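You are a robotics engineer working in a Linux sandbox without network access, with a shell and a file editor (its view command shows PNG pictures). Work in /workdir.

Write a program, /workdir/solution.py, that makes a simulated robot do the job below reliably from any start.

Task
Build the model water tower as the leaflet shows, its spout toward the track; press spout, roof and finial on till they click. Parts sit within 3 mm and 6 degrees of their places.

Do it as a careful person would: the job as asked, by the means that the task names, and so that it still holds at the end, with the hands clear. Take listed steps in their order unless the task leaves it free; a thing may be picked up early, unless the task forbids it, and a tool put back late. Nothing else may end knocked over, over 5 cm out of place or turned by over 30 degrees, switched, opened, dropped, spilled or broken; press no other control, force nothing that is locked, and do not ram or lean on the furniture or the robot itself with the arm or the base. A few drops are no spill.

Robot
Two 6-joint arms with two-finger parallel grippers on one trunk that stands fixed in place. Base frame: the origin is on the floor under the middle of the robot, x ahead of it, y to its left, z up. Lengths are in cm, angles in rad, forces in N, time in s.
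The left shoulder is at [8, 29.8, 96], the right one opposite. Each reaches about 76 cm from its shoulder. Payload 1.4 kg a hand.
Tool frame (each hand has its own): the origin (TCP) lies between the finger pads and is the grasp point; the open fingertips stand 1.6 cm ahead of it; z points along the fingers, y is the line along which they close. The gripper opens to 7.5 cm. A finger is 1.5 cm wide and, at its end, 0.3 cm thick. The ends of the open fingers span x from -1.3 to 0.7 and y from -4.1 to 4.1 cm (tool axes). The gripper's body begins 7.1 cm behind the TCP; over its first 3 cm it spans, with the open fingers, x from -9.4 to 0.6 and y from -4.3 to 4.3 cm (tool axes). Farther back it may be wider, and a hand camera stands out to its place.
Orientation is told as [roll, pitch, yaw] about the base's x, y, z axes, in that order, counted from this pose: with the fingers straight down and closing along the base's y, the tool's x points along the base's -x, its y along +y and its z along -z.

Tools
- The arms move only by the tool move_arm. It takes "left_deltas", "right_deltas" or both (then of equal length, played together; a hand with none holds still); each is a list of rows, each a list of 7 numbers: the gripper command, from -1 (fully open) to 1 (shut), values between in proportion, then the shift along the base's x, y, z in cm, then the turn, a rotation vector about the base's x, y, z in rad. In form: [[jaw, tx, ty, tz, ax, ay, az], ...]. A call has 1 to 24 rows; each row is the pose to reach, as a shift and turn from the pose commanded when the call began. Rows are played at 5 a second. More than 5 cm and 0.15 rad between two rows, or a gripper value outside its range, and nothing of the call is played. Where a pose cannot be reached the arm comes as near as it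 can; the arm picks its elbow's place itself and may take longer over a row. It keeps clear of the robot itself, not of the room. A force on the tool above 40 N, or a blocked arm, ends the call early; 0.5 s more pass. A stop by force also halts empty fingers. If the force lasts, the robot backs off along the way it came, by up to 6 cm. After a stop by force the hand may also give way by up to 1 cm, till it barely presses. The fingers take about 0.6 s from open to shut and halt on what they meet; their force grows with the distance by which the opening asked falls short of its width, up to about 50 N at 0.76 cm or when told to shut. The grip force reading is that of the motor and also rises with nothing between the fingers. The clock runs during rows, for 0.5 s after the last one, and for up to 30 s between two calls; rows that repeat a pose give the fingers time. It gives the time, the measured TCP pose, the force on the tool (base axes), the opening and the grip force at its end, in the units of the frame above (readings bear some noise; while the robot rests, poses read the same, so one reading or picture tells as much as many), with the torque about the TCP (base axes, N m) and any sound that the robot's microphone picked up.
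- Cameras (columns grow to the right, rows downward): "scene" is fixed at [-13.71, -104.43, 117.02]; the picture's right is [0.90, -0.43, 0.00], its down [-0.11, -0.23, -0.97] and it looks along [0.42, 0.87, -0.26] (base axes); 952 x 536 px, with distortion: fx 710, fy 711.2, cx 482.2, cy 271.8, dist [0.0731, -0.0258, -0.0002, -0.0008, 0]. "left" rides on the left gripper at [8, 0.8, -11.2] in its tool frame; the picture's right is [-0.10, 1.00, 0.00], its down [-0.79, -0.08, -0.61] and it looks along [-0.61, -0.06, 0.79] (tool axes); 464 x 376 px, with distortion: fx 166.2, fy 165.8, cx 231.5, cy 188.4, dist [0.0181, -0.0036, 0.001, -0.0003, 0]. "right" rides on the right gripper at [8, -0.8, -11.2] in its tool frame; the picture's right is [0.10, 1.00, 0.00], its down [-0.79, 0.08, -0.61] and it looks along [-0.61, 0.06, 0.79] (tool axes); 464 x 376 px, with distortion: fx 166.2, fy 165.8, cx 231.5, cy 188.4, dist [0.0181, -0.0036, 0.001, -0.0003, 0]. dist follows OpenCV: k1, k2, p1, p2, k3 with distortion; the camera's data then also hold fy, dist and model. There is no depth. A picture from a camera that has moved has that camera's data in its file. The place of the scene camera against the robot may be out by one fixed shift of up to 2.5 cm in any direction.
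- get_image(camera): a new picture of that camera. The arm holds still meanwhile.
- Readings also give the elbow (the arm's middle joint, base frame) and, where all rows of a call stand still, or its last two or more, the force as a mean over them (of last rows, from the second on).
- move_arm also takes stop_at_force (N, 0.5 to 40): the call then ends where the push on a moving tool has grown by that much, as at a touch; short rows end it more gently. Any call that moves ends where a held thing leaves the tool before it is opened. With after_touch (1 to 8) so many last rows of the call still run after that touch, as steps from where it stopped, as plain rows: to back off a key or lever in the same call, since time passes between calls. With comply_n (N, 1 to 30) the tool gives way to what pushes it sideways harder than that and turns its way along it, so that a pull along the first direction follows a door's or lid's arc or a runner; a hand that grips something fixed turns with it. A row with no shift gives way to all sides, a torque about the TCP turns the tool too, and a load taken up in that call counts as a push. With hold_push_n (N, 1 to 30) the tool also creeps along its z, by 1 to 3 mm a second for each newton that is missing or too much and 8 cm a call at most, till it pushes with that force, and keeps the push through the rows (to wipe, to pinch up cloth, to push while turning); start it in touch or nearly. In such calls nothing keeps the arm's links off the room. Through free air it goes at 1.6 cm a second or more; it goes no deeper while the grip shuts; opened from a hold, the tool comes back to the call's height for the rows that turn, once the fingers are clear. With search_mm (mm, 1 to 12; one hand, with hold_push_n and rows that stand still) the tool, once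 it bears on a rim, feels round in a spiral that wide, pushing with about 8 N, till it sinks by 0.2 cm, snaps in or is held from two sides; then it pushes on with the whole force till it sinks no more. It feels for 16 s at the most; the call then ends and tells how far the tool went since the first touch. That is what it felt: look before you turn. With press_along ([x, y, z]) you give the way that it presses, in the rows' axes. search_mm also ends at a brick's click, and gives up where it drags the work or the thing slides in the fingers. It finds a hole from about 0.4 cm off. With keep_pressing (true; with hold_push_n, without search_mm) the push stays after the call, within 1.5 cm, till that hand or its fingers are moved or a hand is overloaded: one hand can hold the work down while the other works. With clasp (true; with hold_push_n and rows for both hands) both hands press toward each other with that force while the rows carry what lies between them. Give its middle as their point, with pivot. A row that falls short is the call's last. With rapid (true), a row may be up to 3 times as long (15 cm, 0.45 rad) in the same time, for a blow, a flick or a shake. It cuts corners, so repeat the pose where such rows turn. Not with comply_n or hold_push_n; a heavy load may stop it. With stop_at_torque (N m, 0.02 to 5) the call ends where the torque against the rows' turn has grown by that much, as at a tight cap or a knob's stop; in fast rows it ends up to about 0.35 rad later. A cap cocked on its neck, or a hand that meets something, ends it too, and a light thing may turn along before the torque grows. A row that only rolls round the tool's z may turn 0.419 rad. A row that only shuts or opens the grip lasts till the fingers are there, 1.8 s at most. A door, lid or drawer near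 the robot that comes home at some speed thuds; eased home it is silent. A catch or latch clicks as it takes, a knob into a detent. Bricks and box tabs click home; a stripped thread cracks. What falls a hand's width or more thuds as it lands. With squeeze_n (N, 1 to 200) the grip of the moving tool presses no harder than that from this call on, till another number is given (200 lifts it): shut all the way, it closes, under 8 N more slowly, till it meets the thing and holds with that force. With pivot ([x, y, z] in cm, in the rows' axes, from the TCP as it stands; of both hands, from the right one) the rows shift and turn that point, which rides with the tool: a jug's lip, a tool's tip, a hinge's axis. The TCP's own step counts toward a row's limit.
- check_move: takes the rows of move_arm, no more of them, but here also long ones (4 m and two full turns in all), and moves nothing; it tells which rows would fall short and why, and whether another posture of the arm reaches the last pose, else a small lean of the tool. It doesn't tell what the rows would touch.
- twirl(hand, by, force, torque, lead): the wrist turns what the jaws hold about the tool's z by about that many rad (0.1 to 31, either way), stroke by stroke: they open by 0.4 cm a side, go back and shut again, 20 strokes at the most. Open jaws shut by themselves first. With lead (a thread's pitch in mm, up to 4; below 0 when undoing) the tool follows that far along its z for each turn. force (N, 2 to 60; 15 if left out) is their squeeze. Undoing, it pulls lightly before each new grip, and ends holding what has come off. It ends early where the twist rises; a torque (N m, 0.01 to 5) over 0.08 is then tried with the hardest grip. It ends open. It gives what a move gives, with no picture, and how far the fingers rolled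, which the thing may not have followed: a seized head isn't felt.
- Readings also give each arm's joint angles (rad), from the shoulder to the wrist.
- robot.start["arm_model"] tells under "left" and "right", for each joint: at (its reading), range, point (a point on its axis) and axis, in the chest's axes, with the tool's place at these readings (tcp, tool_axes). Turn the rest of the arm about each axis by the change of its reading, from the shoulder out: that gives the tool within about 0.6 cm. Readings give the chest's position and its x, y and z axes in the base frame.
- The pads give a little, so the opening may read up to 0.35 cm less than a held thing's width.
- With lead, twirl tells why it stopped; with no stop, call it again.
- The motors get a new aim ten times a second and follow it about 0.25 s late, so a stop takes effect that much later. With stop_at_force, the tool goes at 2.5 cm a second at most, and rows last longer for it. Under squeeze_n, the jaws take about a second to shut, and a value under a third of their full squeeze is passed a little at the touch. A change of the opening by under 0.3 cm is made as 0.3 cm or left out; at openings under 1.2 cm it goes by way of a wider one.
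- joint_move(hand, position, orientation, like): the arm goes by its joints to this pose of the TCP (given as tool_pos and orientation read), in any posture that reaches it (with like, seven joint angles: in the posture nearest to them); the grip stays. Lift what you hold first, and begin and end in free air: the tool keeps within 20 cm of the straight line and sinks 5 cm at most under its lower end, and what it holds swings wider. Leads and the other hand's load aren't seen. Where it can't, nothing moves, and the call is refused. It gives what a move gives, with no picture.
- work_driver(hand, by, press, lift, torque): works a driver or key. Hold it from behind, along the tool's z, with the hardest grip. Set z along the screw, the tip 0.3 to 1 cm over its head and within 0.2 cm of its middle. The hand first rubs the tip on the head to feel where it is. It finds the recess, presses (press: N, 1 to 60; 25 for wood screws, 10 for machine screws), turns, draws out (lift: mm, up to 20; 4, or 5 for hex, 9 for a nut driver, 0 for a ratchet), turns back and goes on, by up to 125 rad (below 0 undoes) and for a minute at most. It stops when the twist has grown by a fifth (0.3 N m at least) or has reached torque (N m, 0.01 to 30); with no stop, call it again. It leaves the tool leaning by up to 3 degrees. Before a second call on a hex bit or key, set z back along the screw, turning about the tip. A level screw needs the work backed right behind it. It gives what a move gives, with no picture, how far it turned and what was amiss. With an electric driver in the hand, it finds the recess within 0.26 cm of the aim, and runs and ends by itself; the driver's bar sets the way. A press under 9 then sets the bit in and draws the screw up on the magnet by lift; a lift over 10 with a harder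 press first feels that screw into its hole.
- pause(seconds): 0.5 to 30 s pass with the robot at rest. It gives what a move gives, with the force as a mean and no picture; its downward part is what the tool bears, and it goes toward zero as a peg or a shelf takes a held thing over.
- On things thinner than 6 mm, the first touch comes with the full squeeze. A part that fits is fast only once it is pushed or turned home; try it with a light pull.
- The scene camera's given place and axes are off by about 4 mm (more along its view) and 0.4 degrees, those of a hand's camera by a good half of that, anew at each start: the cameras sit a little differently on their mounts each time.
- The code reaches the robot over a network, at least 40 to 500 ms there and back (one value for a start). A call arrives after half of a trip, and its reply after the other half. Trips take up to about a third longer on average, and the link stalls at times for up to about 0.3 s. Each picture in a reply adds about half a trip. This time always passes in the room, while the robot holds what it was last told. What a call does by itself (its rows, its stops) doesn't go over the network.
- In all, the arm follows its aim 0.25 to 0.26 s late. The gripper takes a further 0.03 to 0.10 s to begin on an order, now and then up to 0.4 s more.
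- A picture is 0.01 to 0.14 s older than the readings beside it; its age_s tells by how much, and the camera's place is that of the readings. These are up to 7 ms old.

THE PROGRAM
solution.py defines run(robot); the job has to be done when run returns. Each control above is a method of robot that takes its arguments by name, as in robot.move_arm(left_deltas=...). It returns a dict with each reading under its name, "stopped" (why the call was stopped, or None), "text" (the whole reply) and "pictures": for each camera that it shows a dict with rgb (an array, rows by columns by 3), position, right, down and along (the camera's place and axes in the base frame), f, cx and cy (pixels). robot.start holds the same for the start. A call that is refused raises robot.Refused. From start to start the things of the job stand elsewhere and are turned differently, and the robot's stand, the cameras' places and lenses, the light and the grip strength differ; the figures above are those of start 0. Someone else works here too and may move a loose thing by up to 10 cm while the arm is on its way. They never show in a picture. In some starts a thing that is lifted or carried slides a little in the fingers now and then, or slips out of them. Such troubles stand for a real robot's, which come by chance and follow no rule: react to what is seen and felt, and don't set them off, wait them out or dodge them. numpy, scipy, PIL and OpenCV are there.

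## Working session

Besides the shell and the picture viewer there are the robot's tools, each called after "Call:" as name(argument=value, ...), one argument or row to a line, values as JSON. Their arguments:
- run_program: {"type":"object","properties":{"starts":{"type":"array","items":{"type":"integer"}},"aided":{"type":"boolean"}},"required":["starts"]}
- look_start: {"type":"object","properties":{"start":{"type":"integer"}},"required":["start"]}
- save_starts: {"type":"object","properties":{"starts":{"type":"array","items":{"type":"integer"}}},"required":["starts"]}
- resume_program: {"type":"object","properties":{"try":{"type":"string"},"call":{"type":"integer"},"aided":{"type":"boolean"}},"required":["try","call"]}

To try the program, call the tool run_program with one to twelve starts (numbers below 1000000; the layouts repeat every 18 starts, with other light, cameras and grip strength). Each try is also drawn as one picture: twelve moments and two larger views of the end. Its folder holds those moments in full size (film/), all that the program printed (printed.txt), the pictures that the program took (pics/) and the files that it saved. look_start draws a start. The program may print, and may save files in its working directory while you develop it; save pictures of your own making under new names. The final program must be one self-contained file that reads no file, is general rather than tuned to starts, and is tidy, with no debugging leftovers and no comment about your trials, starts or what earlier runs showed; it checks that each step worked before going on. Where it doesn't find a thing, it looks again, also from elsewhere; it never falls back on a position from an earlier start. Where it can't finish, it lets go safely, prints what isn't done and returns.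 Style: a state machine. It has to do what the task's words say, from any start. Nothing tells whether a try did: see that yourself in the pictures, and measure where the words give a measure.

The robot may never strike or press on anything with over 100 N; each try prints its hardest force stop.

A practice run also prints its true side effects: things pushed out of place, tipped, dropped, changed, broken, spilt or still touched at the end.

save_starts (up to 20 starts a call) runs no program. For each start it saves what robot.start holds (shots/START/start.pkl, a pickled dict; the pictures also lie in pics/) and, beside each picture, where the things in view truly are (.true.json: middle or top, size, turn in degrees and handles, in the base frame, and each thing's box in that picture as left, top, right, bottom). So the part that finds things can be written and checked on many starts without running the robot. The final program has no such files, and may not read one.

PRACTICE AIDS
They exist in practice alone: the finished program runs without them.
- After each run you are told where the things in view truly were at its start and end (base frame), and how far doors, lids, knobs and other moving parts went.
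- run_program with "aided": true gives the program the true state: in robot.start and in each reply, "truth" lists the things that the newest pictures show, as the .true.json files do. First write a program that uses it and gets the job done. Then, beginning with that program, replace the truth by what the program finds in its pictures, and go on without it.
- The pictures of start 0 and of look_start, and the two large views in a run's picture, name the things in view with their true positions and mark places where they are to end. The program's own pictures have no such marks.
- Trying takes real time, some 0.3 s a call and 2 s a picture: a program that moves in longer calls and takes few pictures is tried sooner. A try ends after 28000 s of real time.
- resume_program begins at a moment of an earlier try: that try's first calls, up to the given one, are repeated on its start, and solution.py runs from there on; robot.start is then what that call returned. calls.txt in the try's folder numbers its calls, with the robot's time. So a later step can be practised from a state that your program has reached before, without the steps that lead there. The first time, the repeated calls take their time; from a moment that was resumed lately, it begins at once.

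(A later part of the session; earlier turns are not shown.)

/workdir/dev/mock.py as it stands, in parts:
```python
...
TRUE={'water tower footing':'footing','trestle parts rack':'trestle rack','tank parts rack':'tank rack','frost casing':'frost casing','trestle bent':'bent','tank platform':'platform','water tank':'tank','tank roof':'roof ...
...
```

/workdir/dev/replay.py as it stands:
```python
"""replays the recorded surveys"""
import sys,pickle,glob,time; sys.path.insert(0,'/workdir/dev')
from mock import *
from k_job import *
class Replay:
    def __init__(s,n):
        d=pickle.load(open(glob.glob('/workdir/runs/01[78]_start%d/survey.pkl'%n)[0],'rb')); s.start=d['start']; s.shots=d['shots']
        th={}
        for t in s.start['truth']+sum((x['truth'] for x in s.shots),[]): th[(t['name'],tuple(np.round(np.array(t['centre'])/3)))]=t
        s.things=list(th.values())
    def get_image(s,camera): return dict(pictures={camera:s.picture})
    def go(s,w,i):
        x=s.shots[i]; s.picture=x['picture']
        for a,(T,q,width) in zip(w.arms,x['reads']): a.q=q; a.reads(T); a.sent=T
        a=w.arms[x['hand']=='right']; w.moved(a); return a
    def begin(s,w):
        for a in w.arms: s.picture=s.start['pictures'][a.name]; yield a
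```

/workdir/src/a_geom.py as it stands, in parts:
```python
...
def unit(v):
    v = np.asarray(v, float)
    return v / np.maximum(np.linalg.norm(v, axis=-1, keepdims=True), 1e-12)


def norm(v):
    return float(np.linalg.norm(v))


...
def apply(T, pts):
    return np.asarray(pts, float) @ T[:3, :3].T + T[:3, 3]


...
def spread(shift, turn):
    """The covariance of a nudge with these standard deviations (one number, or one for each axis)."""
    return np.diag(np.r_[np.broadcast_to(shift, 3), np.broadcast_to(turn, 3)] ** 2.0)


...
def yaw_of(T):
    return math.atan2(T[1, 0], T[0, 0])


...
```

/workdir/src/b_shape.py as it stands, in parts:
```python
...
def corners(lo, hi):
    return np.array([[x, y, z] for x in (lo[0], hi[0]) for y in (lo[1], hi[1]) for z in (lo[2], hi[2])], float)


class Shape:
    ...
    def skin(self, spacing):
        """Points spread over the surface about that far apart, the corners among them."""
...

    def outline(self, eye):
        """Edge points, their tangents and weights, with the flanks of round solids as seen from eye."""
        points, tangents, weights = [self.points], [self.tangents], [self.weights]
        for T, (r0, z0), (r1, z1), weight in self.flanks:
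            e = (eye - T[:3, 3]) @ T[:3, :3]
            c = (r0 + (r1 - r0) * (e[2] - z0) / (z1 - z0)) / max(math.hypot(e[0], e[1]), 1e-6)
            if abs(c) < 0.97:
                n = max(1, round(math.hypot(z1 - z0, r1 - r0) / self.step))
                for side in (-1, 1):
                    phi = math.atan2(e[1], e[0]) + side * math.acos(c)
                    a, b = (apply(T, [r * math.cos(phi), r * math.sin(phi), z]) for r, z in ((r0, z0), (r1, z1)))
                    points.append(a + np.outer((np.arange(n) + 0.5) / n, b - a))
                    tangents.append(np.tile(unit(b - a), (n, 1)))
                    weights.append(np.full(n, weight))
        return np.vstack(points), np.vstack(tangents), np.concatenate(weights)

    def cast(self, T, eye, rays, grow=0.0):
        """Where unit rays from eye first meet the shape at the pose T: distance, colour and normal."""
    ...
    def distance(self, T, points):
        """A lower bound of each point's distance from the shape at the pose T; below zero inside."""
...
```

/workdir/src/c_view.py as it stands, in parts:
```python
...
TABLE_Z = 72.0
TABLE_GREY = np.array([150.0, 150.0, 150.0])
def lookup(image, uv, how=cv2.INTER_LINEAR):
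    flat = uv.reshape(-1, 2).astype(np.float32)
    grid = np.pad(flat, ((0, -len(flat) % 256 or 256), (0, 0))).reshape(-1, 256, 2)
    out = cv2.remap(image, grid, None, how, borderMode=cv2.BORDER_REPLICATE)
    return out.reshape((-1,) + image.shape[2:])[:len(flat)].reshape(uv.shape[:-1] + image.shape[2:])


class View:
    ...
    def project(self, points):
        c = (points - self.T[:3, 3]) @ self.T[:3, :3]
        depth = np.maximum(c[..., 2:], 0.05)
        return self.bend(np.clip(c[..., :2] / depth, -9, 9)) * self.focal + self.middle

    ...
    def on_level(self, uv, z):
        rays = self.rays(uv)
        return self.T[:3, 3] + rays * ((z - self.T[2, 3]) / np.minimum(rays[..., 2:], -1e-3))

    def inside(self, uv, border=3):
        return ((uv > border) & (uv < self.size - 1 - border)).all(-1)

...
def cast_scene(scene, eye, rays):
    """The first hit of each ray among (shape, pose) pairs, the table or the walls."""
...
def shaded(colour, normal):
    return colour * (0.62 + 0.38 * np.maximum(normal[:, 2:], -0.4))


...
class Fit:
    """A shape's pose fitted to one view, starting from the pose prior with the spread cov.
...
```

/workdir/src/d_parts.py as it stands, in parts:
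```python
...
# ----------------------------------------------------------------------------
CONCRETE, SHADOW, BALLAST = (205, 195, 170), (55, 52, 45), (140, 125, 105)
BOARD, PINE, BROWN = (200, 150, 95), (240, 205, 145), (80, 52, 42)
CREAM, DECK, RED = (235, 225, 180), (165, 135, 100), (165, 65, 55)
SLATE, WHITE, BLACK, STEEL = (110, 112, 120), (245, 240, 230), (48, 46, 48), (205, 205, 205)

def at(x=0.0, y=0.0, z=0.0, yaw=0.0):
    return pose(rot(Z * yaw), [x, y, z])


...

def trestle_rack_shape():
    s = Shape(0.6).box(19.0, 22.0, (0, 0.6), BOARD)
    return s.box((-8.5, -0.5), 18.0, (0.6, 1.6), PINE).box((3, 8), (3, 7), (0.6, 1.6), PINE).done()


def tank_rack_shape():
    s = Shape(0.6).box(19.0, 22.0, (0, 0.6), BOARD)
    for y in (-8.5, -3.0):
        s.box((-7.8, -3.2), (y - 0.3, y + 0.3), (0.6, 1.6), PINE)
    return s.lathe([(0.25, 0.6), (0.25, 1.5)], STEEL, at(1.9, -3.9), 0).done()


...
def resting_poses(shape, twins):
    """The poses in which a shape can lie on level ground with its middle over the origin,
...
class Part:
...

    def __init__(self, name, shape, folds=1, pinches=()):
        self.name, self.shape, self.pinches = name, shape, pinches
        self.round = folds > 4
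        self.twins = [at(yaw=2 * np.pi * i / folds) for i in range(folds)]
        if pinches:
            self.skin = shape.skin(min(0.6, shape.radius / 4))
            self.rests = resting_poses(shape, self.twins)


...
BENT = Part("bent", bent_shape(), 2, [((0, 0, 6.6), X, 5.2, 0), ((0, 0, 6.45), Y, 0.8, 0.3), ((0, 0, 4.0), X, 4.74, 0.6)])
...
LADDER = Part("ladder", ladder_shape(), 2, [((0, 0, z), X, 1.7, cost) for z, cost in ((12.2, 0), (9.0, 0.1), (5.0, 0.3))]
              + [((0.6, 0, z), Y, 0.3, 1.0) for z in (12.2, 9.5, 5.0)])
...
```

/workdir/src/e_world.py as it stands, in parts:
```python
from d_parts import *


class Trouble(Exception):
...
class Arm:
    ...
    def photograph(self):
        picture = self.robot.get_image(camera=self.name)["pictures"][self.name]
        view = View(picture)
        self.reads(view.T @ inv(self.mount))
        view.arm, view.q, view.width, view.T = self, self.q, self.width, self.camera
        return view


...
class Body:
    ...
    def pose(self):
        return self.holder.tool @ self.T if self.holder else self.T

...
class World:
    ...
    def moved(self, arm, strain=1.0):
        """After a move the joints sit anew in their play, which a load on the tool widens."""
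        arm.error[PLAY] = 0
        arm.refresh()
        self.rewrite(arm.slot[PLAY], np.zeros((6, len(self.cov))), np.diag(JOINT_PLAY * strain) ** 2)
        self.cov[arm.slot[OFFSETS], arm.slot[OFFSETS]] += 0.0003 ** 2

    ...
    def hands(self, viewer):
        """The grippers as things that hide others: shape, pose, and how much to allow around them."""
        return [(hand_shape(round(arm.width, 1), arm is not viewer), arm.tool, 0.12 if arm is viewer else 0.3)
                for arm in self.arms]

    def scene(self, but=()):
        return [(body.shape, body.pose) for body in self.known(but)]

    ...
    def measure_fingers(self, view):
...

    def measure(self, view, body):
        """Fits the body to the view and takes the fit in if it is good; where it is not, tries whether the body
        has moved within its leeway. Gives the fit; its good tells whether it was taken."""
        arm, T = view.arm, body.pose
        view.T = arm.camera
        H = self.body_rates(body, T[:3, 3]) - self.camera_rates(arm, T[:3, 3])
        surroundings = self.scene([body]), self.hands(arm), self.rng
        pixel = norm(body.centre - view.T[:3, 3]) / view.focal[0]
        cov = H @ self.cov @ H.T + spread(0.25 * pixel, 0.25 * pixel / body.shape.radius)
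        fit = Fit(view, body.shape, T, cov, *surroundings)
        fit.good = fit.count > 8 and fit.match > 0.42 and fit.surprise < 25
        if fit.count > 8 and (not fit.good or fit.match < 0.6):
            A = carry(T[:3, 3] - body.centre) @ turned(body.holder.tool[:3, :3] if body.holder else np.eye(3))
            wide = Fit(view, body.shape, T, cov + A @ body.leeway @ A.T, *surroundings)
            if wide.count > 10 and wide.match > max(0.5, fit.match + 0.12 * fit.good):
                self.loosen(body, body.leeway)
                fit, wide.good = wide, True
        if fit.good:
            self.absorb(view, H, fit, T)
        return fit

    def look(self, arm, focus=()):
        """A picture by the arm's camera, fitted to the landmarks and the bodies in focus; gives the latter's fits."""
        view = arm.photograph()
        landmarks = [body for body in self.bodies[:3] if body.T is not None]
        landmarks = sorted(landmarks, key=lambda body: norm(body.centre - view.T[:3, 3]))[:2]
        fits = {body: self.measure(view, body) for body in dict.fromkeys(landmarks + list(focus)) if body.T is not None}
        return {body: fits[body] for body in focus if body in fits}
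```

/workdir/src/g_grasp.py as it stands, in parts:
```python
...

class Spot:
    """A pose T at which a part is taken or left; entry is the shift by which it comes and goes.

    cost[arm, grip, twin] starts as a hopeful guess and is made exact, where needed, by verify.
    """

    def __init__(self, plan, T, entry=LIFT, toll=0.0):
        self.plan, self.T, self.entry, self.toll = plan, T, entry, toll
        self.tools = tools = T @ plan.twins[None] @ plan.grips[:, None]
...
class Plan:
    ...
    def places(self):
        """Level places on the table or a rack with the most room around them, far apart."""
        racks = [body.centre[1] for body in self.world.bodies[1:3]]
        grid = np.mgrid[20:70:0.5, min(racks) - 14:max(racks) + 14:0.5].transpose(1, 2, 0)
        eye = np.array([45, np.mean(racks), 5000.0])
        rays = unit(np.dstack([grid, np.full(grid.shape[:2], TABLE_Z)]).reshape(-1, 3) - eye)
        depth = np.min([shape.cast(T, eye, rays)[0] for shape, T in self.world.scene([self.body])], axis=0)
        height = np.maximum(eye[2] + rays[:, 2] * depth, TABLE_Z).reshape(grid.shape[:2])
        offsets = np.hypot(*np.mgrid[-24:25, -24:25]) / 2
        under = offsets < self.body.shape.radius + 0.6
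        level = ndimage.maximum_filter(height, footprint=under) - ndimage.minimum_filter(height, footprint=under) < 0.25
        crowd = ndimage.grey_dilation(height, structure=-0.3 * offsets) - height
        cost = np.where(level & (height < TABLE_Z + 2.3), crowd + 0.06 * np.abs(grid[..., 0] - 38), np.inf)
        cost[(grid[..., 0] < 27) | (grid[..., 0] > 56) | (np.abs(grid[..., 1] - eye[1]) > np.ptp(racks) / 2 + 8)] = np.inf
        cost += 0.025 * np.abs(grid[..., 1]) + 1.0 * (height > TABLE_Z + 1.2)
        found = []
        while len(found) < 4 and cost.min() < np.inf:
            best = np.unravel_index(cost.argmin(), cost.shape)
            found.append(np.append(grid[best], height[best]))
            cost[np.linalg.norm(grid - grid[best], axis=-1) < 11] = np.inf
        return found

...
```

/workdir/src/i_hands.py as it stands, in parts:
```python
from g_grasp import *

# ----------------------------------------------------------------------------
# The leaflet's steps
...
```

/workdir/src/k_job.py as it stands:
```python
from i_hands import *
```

View /workdir/m.png

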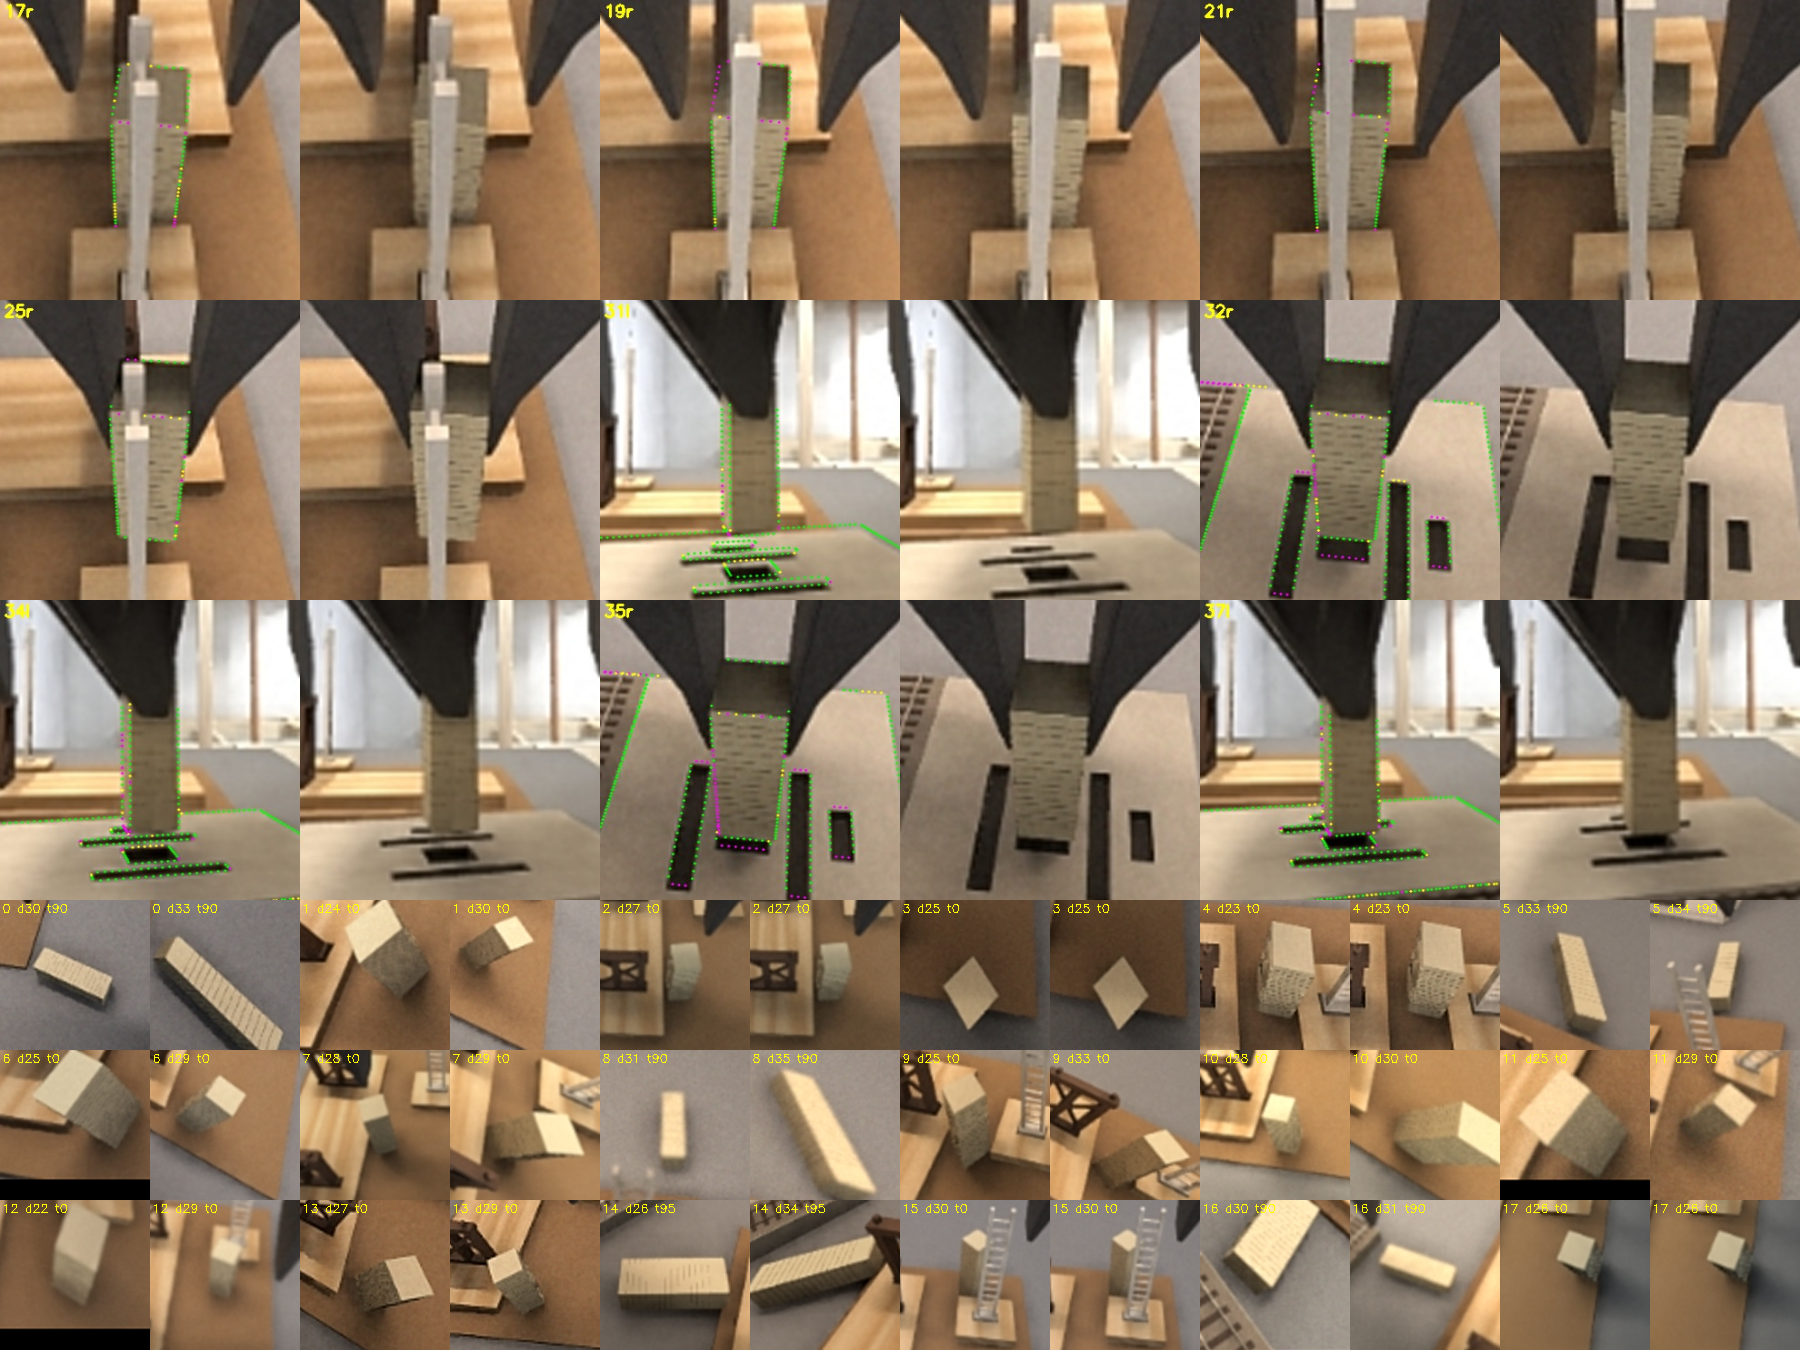

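```bash
cd /workdir; cp -r src src_bak1; python - <<'E'
import re
def sub(f,a,b,n=1):
    s=open(f).read(); assert a in s,(f,a); open(f,'w').write(s.replace(a,b,n))
sub('src/b_shape.py','''    def outline(self, eye):''','''    def speckle(self, count):
        """About that many points on the outer surface, each with its normal (as long as its area) and colour."""
        rng, hulls = np.random.default_rng(0), [ConvexHull(vertices) for vertices in self.hulls]
        shares, rows = np.sqrt([hull.area for hull in hulls]), []
        for hull, colour, share in zip(hulls, self.colours, shares / shares.sum()):
            a, b, c = hull.points[hull.simplices].transpose(1, 0, 2)
            areas, n = np.linalg.norm(np.cross(b - a, c - a), axis=1), 4 + round(count * share)
            face = np.searchsorted(np.cumsum(areas) / areas.sum(), (np.arange(8 * n) + 0.5) / (8 * n))
            u, v = np.sort(rng.random((2, 8 * n, 1)), 0)
            points, normals = u * a[face] + (v - u) * b[face] + (1 - v) * c[face], hull.equations[face, :3]
            outer = np.flatnonzero(self.distance(np.eye(4), points + 0.002 * normals) > 0)
            marks, far = np.hstack([points, 0.3 * normals])[outer], np.full(len(outer), np.inf)
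            for _ in range(math.ceil(len(outer) / 8)):
                i = far.argmax()
                far = np.minimum(far, np.linalg.norm(marks - marks[i], axis=1))
                rows.append(np.r_[points[outer[i]], normals[outer[i]] * hull.area / n, colour])
        return np.hsplit(np.array(rows), 3)

    def outline(self, eye):''')
sub('src/d_parts.py','''CONCRETE, SHADOW, BALLAST = (205, 195, 170), (55, 52, 45), (140, 125, 105)
BOARD, PINE, BROWN = (200, 150, 95), (240, 205, 145), (80, 52, 42)
CREAM, DECK, RED = (235, 225, 180), (165, 135, 100), (165, 65, 55)
SLATE, WHITE, BLACK, STEEL = (110, 112, 120), (245, 240, 230), (48, 46, 48), (205, 205, 205)''','''CONCRETE, SHADOW, BALLAST = (203, 193, 175), (59, 54, 46), (122, 111, 98)
BOARD, PINE, BROWN = (169, 134, 96), (216, 183, 135), (85, 64, 50)
CREAM, DECK, RED = (215, 200, 162), (155, 133, 109), (130, 60, 48)
SLATE, WHITE, BLACK, STEEL = (116, 116, 120), (225, 218, 205), (62, 58, 56), (205, 200, 190)''')
sub('src/d_parts.py','''        if pinches:
            self.skin = shape.skin(min(0.6, shape.radius / 4))
            self.rests = resting_poses(shape, self.twins)''','''        self.skin = shape.skin(min(0.6, shape.radius / 4) if pinches else 5)
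        self.rests = resting_poses(shape, self.twins) if pinches else [(at(z=-shape.low[2]), 1.0)]
        self.speckles = shape.speckle(120 if pinches else 500)''')
sub('src/e_world.py','''        view.arm, view.q, view.width, view.T = self, self.q, self.width, self.camera
''','''        view.arm, view.T = self, self.camera
''')
sub('src/e_world.py','''    def scene(self, but=()):''','''    def photograph(self, arm):
        view = arm.photograph()
        view.postures = [(each.q, each.width) for each in self.arms]
        return view

    @contextmanager
    def recalling(self, view):
        """For a while, reckons with the arms as they stood when the view was taken."""
        def assume(postures):
            for arm, (q, width) in zip(self.arms, postures):
                if norm(q - arm.q) > 0.002:
                    arm.q, arm.width = q, width
                    self.moved(arm)

        present = [(arm.q, arm.width) for arm in self.arms]
        assume(view.postures)
        view.T = view.arm.camera
        yield
        assume(present)

    def scene(self, but=()):''')
sub('src/e_world.py','from d_parts import *\n','from d_parts import *\nfrom contextlib import contextmanager\n')
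sub('src/e_world.py','''    def measure(self, view, body):
''','''    def measure(self, view, body, start=None):
''')
sub('src/e_world.py','''        fit = Fit(view, body.shape, T, cov, *surroundings)
''','''        fit = Fit(view, body.shape, T, cov, *surroundings, start)
''')
sub('src/e_world.py','''        view = arm.photograph()
        landmarks''','''        view = self.photograph(arm)
        landmarks''')
E
cat > src/h_find.py <<'E'
from g_grasp import *

# ----------------------------------------------------------------------------
# Finding things: colours propose poses, edges confirm them
# ----------------------------------------------------------------------------
TONES = np.array([[1 / 3, 1, -0.5], [1 / 3, 0, 1], [1 / 3, -1, -0.5]], np.float32)
HOMES = {BENT: [at(-4.5, 5, 0.8), at(-4.5, -5, 0.8)], LADDER: [at(5.5, 5, 0.8)]}


def tones(rgb):
    """Lightness, warmth and greenness, on scales that light and exposure only shift."""
    return np.log(np.asarray(rgb, np.float32) + 8) @ TONES


def misfit(seen, expected, lightness):
    """From 0 to 1: how unlike the tones seen are those expected, allowing that much for shade."""
    off, warmth = seen - expected, np.abs(expected[..., 1])
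    d = ((off[..., 0] / lightness) ** 2 + (off[..., 1] / (0.035 + 0.13 * warmth)) ** 2
         + (off[..., 2] / (0.02 + 0.06 * warmth)) ** 2)
    return d / (d + 4)


def local_median(image, window):
    """The median of an image of tones, about zero, over so many pixels each way."""
    coded = np.clip(image[::2, ::2] * [80, 160, 320] + 128.5, 0, 255).astype(np.uint8)
    median = (cv2.medianBlur(coded, 2 * min(60, int(window / 4) + 1) + 1) - 128.0) / [80, 160, 320]
    return cv2.resize(median.astype(np.float32), image.shape[1::-1])


class Tints:
    """A view's tones, and for each pixel how strange it is beside the known scene and beside its surroundings.
    size (cm) is that of the largest thing that is looked for."""

    def __init__(self, view, scene, hands, size):
        self.view, self.eye = view, view.T[:3, 3]
        uv = np.mgrid[0.5:view.size[0]:2, 0.5:view.size[1]:2].T
        self.rays, self.grid = view.rays(uv).reshape(-1, 3), uv.shape[:2]
        self.depth, colour, normal = cast_scene(scene, self.eye, self.rays)
        self.expected = tones(shaded(np.nan_to_num(colour, nan=150), normal))
        for shape, T, grow in hands:
            self.depth[np.isfinite(shape.cast(T, self.eye, self.rays, grow + 0.1)[0])] = 0
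        hidden, ground = self.depth.reshape(self.grid) == 0, view.on_level(uv, TABLE_Z)
        seen = tones(view.smooth)
        small = cv2.resize(seen, self.grid[::-1], interpolation=cv2.INTER_AREA)
        off = small - self.expected.reshape(small.shape)
        table = off[~hidden & (np.abs(ground[..., :2] - [43, 3]) < [23, 38]).all(-1)]
        table = table if len(table) > 300 else off[~hidden]
        white = np.median(table[table[:, 1] < np.percentile(table[:, 1], 60)], 0)
        window, level = 1.2 * size * view.focal[0] / max(self.eye[2] - TABLE_Z, 12), tones(TABLE_GREY)
        light = white + local_median((off - white) * (~hidden & (np.abs(off - white)[..., 1] < 0.15))[..., None], window)
        self.seen = seen - cv2.resize(light.astype(np.float32), seen.shape[1::-1])
        self.small = (small - light).astype(np.float32)
        around = level + local_median((self.small - level) * ~hidden[..., None], window)
        self.odd = misfit(self.small, around, 0.13)
        self.compare()

    def add(self, shape, T):
        depth, colour, normal = shape.cast(T, self.eye, self.rays)
        first = depth < self.depth
        self.depth[first], self.expected[first] = depth[first], tones(shaded(colour[first], normal[first]))
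        self.compare()

    def compare(self):
        expected = self.expected.reshape(self.small.shape)
        shade = np.where(np.abs(expected - tones(TABLE_GREY)).max(-1) < 0.01, 0.13, 0.3)
        strange = self.odd
        for step in ((0, 0), (0, 1), (0, -1), (1, 0), (-1, 0)):
            strange = np.minimum(strange, misfit(self.small, np.roll(expected, step, (0, 1)), np.roll(shade, step, (0, 1))))
        self.strange = strange.astype(np.float32)
        self.layers = np.dstack([self.seen, cv2.resize(self.strange, self.seen.shape[1::-1])])

    def shows(self, points):
        """The points' pixels, and whether each is in sight."""
        uv = self.view.project(points)
        depth = lookup(self.depth.reshape(self.grid), uv / 2 - 0.25, cv2.INTER_NEAREST)
        return uv, self.view.inside(uv, 0) & (depth > np.linalg.norm(points - self.eye, axis=-1) - 0.3)

    def blobs(self, colour, radius, points):
        """How much each point looks like the middle of a patch of that colour and radius."""
        gain = self.strange - misfit(self.small, tones(colour) - [0.15, 0, 0], 0.35)
        gain = np.maximum(gain, -0.1) * (self.depth.reshape(self.grid) > 0)
        pixels = radius * self.view.focal[0] / max(self.eye[2] - TABLE_Z, 12) / 2
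        uv, shown = self.shows(points)
        return lookup(cv2.GaussianBlur(gain.astype(np.float32), (0, 0), 0.5 * pixels), uv / 2 - 0.25) * shown

    def agreement(self, part, poses):
        """For each pose: how much better the part explains the pixels that it covers, and how many those are."""
        points, normals, colours = part.speckles
        turns = poses[:, :3, :3].transpose(0, 2, 1)
        points, normals = points @ turns + poses[:, None, :3, 3], normals @ turns
        back = self.eye - points
        cover = (normals * back).sum(-1) * self.view.focal.prod() / (back * back).sum(-1) ** 1.5
        which, speckle = np.nonzero(cover > 0)
        uv, shown = self.shows(points[which, speckle])
        cover, layers = cover[which, speckle] * shown, lookup(self.layers, uv)
        expected = tones(shaded(colours[speckle], unit(normals[which, speckle])))
        gain = layers[:, 3] - misfit(layers[:, :3], expected, 0.3)
        return np.array([np.bincount(which, weights, len(poses)) for weights in (gain * cover, cover)])


def agreement(tints, part, poses):
    return np.hstack([sum(tint.agreement(part, poses[i:i + 500]) for tint in tints) for i in range(0, len(poses), 500)])


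def refine_by_colour(tints, part, T, cov, rng, rounds=7):
    """The pose near T, within the spread cov about the part's middle, whose colours agree best; and its score."""
    root, centre = np.linalg.cholesky(cov + 1e-12 * np.eye(6)), part.shape.centre
    about, cover = pose(T[:3, :3], apply(T, centre)), agreement(tints, part, T[None])[1, 0]
    best = np.vstack([np.zeros(6), rng.normal(size=(199, 6))])
    for _ in range(rounds):
        nudges = best @ root.T
        poses = np.tile(np.eye(4), (len(best), 1, 1))
        poses[:, :3, :3] = Rotation.from_rotvec(nudges[:, 3:]).as_matrix() @ T[:3, :3]
        poses[:, :3, 3] = about[:3, 3] + nudges[:, :3] - poses[:, :3, :3] @ centre
        score = agreement(tints, part, poses)[0] - 0.004 * cover * (best ** 2).sum(1)
        order = np.argsort(-score)[:20]
        elite = best[order]
        scatter = np.linalg.cholesky(1.5 * np.cov(elite.T) + 1e-4 * np.eye(6))
        best = np.vstack([elite, elite[:10].mean(0) + rng.normal(size=(100, 6)) @ scatter.T])
    return poses[order[0]], score[order[0]]


class Finder(Mover):
    def tints(self, views, size, but=()):
        found = []
        for view in views:
            with self.recalling(view):
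                found.append(Tints(view, self.scene(but), self.hands(view.arm), size))
        return found

    def clearest(self, tints, point, count):
        """The views that show the point's surroundings, the nearest first."""
        around = point + 1.5 * np.vstack([np.eye(3), -np.eye(3)[:2]])
        merits = [(tint.shows(around)[1].mean() / norm(point - tint.eye) ** 2, tint) for tint in tints]
        return [tint for merit, tint in sorted(merits, key=lambda pair: -pair[0])[:count] if merit > 0]

    def propose(self, body, tints, area):
        """Poses within the area (two corners) at which the body's colours agree with the views, the best first."""
        part, (points, normals, colours) = body.part, body.part.speckles
        main = (colours == part.shape.colours[0]).all(1)
        areas = np.linalg.norm(normals[main], axis=1)
        anchor, radius = areas @ points[main] / areas.sum(), math.sqrt(areas.sum() / 16)
        ground = Ground(self.scene([body]) if part.pinches else [], *area)
        rests = [pose(T[:3, :3], T[:3, 3] - apply(T, anchor) * [1, 1, 0]) for T, _ in part.rests]
        rises = {round(apply(T, anchor)[2] / 1.5) * 1.5 or 0.8 for T in rests}
        spots = np.array([ground.points + rise * Z for rise in rises])
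        heat = sum(tint.blobs(part.shape.colours[0], radius, spots) for tint in tints).max(0)
        seeds = []
        for _ in range(5):
            peak = ground.points[np.unravel_index(heat.argmax(), heat.shape)]
            if heat.max() <= 0:
                break
            heat[np.linalg.norm((ground.points - peak)[..., :2], axis=-1) < 1.5 * radius + 1] = 0
            seeing = self.clearest(tints, peak + Z, 4 if part.pinches else 9)
            for rest in rests if seeing else []:
                folds = len(part.twins) if abs(rest[2, 2]) > 0.99 else 1
                yaws = np.arange(0, 2 * np.pi / folds - 0.01, np.pi / 12)
                if part.faces_robot:
                    yaws = np.linspace(-0.6, 0.6, 9) - np.pi / 2
                poses = np.array([at(*peak[:2] + 0.3 * radius * self.rng.normal(size=2) * again, 0, yaw) @ rest
                                  for yaw in yaws for again in range(max(2, 48 // len(yaws)))])
                poses[:, 2, 3] += ground.lift(part, poses)
                score = agreement(seeing, part, poses)[0]
                for _ in range(2):
                    seeds.append((score.max(), poses[score.argmax()], seeing))
                    score[np.abs(poses[:, :3, :3] - seeds[-1][1][:3, :3]).max((1, 2)) < 1] = -np.inf
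        tilt = 0.1 if part.pinches else 0.001
        cov = spread([0.25 * radius + 0.2] * 2 + [3 * tilt], [tilt, tilt, 0.15])
        seeds = [seed for seed in sorted(seeds, key=lambda seed: -seed[0])[:6] if seed[0] > -np.inf]
        found = [refine_by_colour(seeing, part, T, cov, self.rng) + (seeing,) for _, T, seeing in seeds]
        return sorted(found, key=lambda each: -each[1])
E
python - <<'E'
def sub(f,a,b,n=1):
    s=open(f).read(); assert a in s,(f,a); open(f,'w').write(s.replace(a,b,n))
sub('/workdir/src/h_find.py','from g_grasp import *\n','from g_grasp import *\nfrom scipy.spatial.transform import Rotation\n')
sub('/workdir/src/g_grasp.py','''class Spot:''','''class Ground:
    """The height of the table, with the things of a scene on it, between two corners."""

    def __init__(self, scene, low, high):
        self.low, grid = np.array(low), np.mgrid[low[0]:high[0]:0.5, low[1]:high[1]:0.5].transpose(1, 2, 0)
        self.points = np.dstack([grid, np.full(grid.shape[:2], TABLE_Z)])
        eye = self.points.mean((0, 1)) + 5000 * Z
        rays = unit(self.points.reshape(-1, 3) - eye)
        for shape, T in scene:
            top = eye[2] + rays[:, 2] * shape.cast(T, eye, rays)[0]
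            self.points[..., 2] = np.maximum(self.points[..., 2], top.reshape(grid.shape[:2]))

    def lift(self, part, poses):
        """How far the part must be raised from each pose to lie on the ground."""
        points = part.skin[::len(part.skin) // 60 + 1] @ poses[:, :3, :3].transpose(0, 2, 1) + poses[:, None, :3, 3]
        under = lookup(self.points[..., 2].T, (points[..., :2] - self.low) / 0.5, cv2.INTER_NEAREST)
        return np.percentile(under - points[..., 2], 97, axis=1)


class Spot:''')
sub('/workdir/src/g_grasp.py','''        grid = np.mgrid[20:70:0.5, min(racks) - 14:max(racks) + 14:0.5].transpose(1, 2, 0)
        eye = np.array([45, np.mean(racks), 5000.0])
        rays = unit(np.dstack([grid, np.full(grid.shape[:2], TABLE_Z)]).reshape(-1, 3) - eye)
        depth = np.min([shape.cast(T, eye, rays)[0] for shape, T in self.world.scene([self.body])], axis=0)
        height = np.maximum(eye[2] + rays[:, 2] * depth, TABLE_Z).reshape(grid.shape[:2])
''','''        points = Ground(self.world.scene([self.body]), (20, min(racks) - 14), (70, max(racks) + 14)).points
        grid, height = points[..., :2], points[..., 2]
''')
sub('/workdir/src/g_grasp.py','np.abs(grid[..., 1] - eye[1])','np.abs(grid[..., 1] - np.mean(racks))')
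sub('/workdir/src/d_parts.py','def __init__(self, name, shape, folds=1, pinches=()):\n        self.name, self.shape, self.pinches = name, shape, pinches','def __init__(self, name, shape, folds=1, pinches=(), faces_robot=False):\n        self.name, self.shape, self.pinches, self.faces_robot = name, shape, pinches, faces_robot')
for k in ('trestle_rack','tank_rack','leaflet'): sub('/workdir/src/d_parts.py',', %s_shape())'%k,', %s_shape(), faces_robot=True)'%k)
E
cat > dev/t23.py <<'E'
from replay import *
from h_find import *
def shots(r,w):
    V=[]
    for a in r.begin(w): V.append(w.photograph(a)); w.measure_fingers(V[-1])
    for i in range(8): V.append(w.photograph(r.go(w,i)))
    return V
if __name__=='__main__':
  for n in map(int,sys.argv[1:]):
    r=Replay(n); w=Finder(r); V=shots(r,w); t=time.process_time(); tints=w.tints(V,22); print('tints',time.process_time()-t)
    cv2.imwrite('/workdir/m.png',np.vstack([np.hstack([(x.strange*255*(x.depth.reshape(x.grid)>0))[::-1,::-1] for x in tints[i:i+5]]) for i in (0,5)]))
    for b in [w.bodies[i] for i in (1,2,0,3)]:
        t=time.process_time(); f=w.propose(b,tints,((22,-48),(85,52))); tr=[x for x in r.things if TRUE[x['name']]==b.name][0]
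        print(n,b.name,tr['centre'],tr['yaw'],'%.1fs'%(time.process_time()-t),[(apply(T,b.shape.centre).round(1).tolist(),round(np.degrees(yaw_of(T))),round(s),round(s/agreement(see,b.part,T[None])[1,0],2)) for T,s,see in f[:3]])
        for x in tints: x.add(b.shape,f[0][0])
E
cd dev; export OMP_NUM_THREADS=1; time python t23.py 5 2
```

```text
tints 0.704013185
5 trestle rack [40.8, -18.3, 72.8] -89.0 2.0s [([40.8, -18.3, 72.8], -90, 30473, np.float64(0.69)), ([40.8, -18.2, 72.8], -91, 24594, np.float64(0.63)), ([41.0, -17.4, 72.8], -75, 22436, np.float64(0.58))]
5 tank rack [39.9, 30.9, 72.8] -89.0 1.9s [([40.0, 32.3, 72.8], -90, 23145, np.float64(0.68)), ([40.5, 31.9, 72.8], -86, 21401, np.float64(0.63)), ([40.6, 32.1, 72.8], -89, 16404, np.float64(0.66))]
5 footing [53.0, 10.0, 73.0] -173.0 1.8s [([53.5, 10.3, 73.0], -174, 12483, np.float64(0.61)), ([53.7, 10.4, 73.0], -172, 10475, np.float64(0.59)), ([53.7, 10.6, 73.0], 96, 10236, np.float64(0.51))]
5 leaflet [75.8, 2.2, 85.3] -96.0 1.2s [([75.3, 3.9, 85.2], -100, 9961, np.float64(0.51)), ([73.6, 3.8, 85.2], -107, 8230, np.float64(0.39)), ([14.6, -1.8, 85.2], -105, 7639, np.float64(0.49))]
tints 0.7048054200000013
2 trestle rack [42.5, -33.0, 72.8] -90.0 2.0s [([44.8, 15.7, 72.8], -109, 23145, np.float64(0.55)), ([44.8, 15.7, 72.8], -110, 23071, np.float64(0.55)), ([42.9, -33.9, 72.8], -88, 19126, np.float64(0.63))]
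2 tank rack [45.5, 15.0, 72.8] -106.0 1.8s [([42.5, -33.4, 72.8], -86, 18605, np.float64(0.62)), ([42.6, -33.5, 72.8], -85, 17144, np.float64(0.57)), ([42.4, -33.1, 72.8], -94, 16775, np.float64(0.55))]
2 footing [40.4, -8.3, 73.0] -103.0 2.3s [([39.6, -8.0, 73.0], -102, 13480, np.float64(0.43)), ([40.0, -8.2, 73.0], 172, 10882, np.float64(0.34)), ([40.6, -8.9, 73.0], -116, 9558, np.float64(0.33))]
2 leaflet [71.2, -1.0, 85.3] -89.0 1.5s [([68.2, -1.5, 85.2], -89, 14988, np.float64(0.38)), ([68.7, -0.7, 85.2], -87, 13184, np.float64(0.43)), ([68.8, -0.7, 85.2], -86, 11225, np.float64(0.41))][ WARN:0@1.564] global loadsave.cpp:1063 imwrite_ Unsupported depth image for selected encoder is fallbacked to CV_8U.

real	0m17.560s
user	0m17.087s
sys	0m0.443s
```

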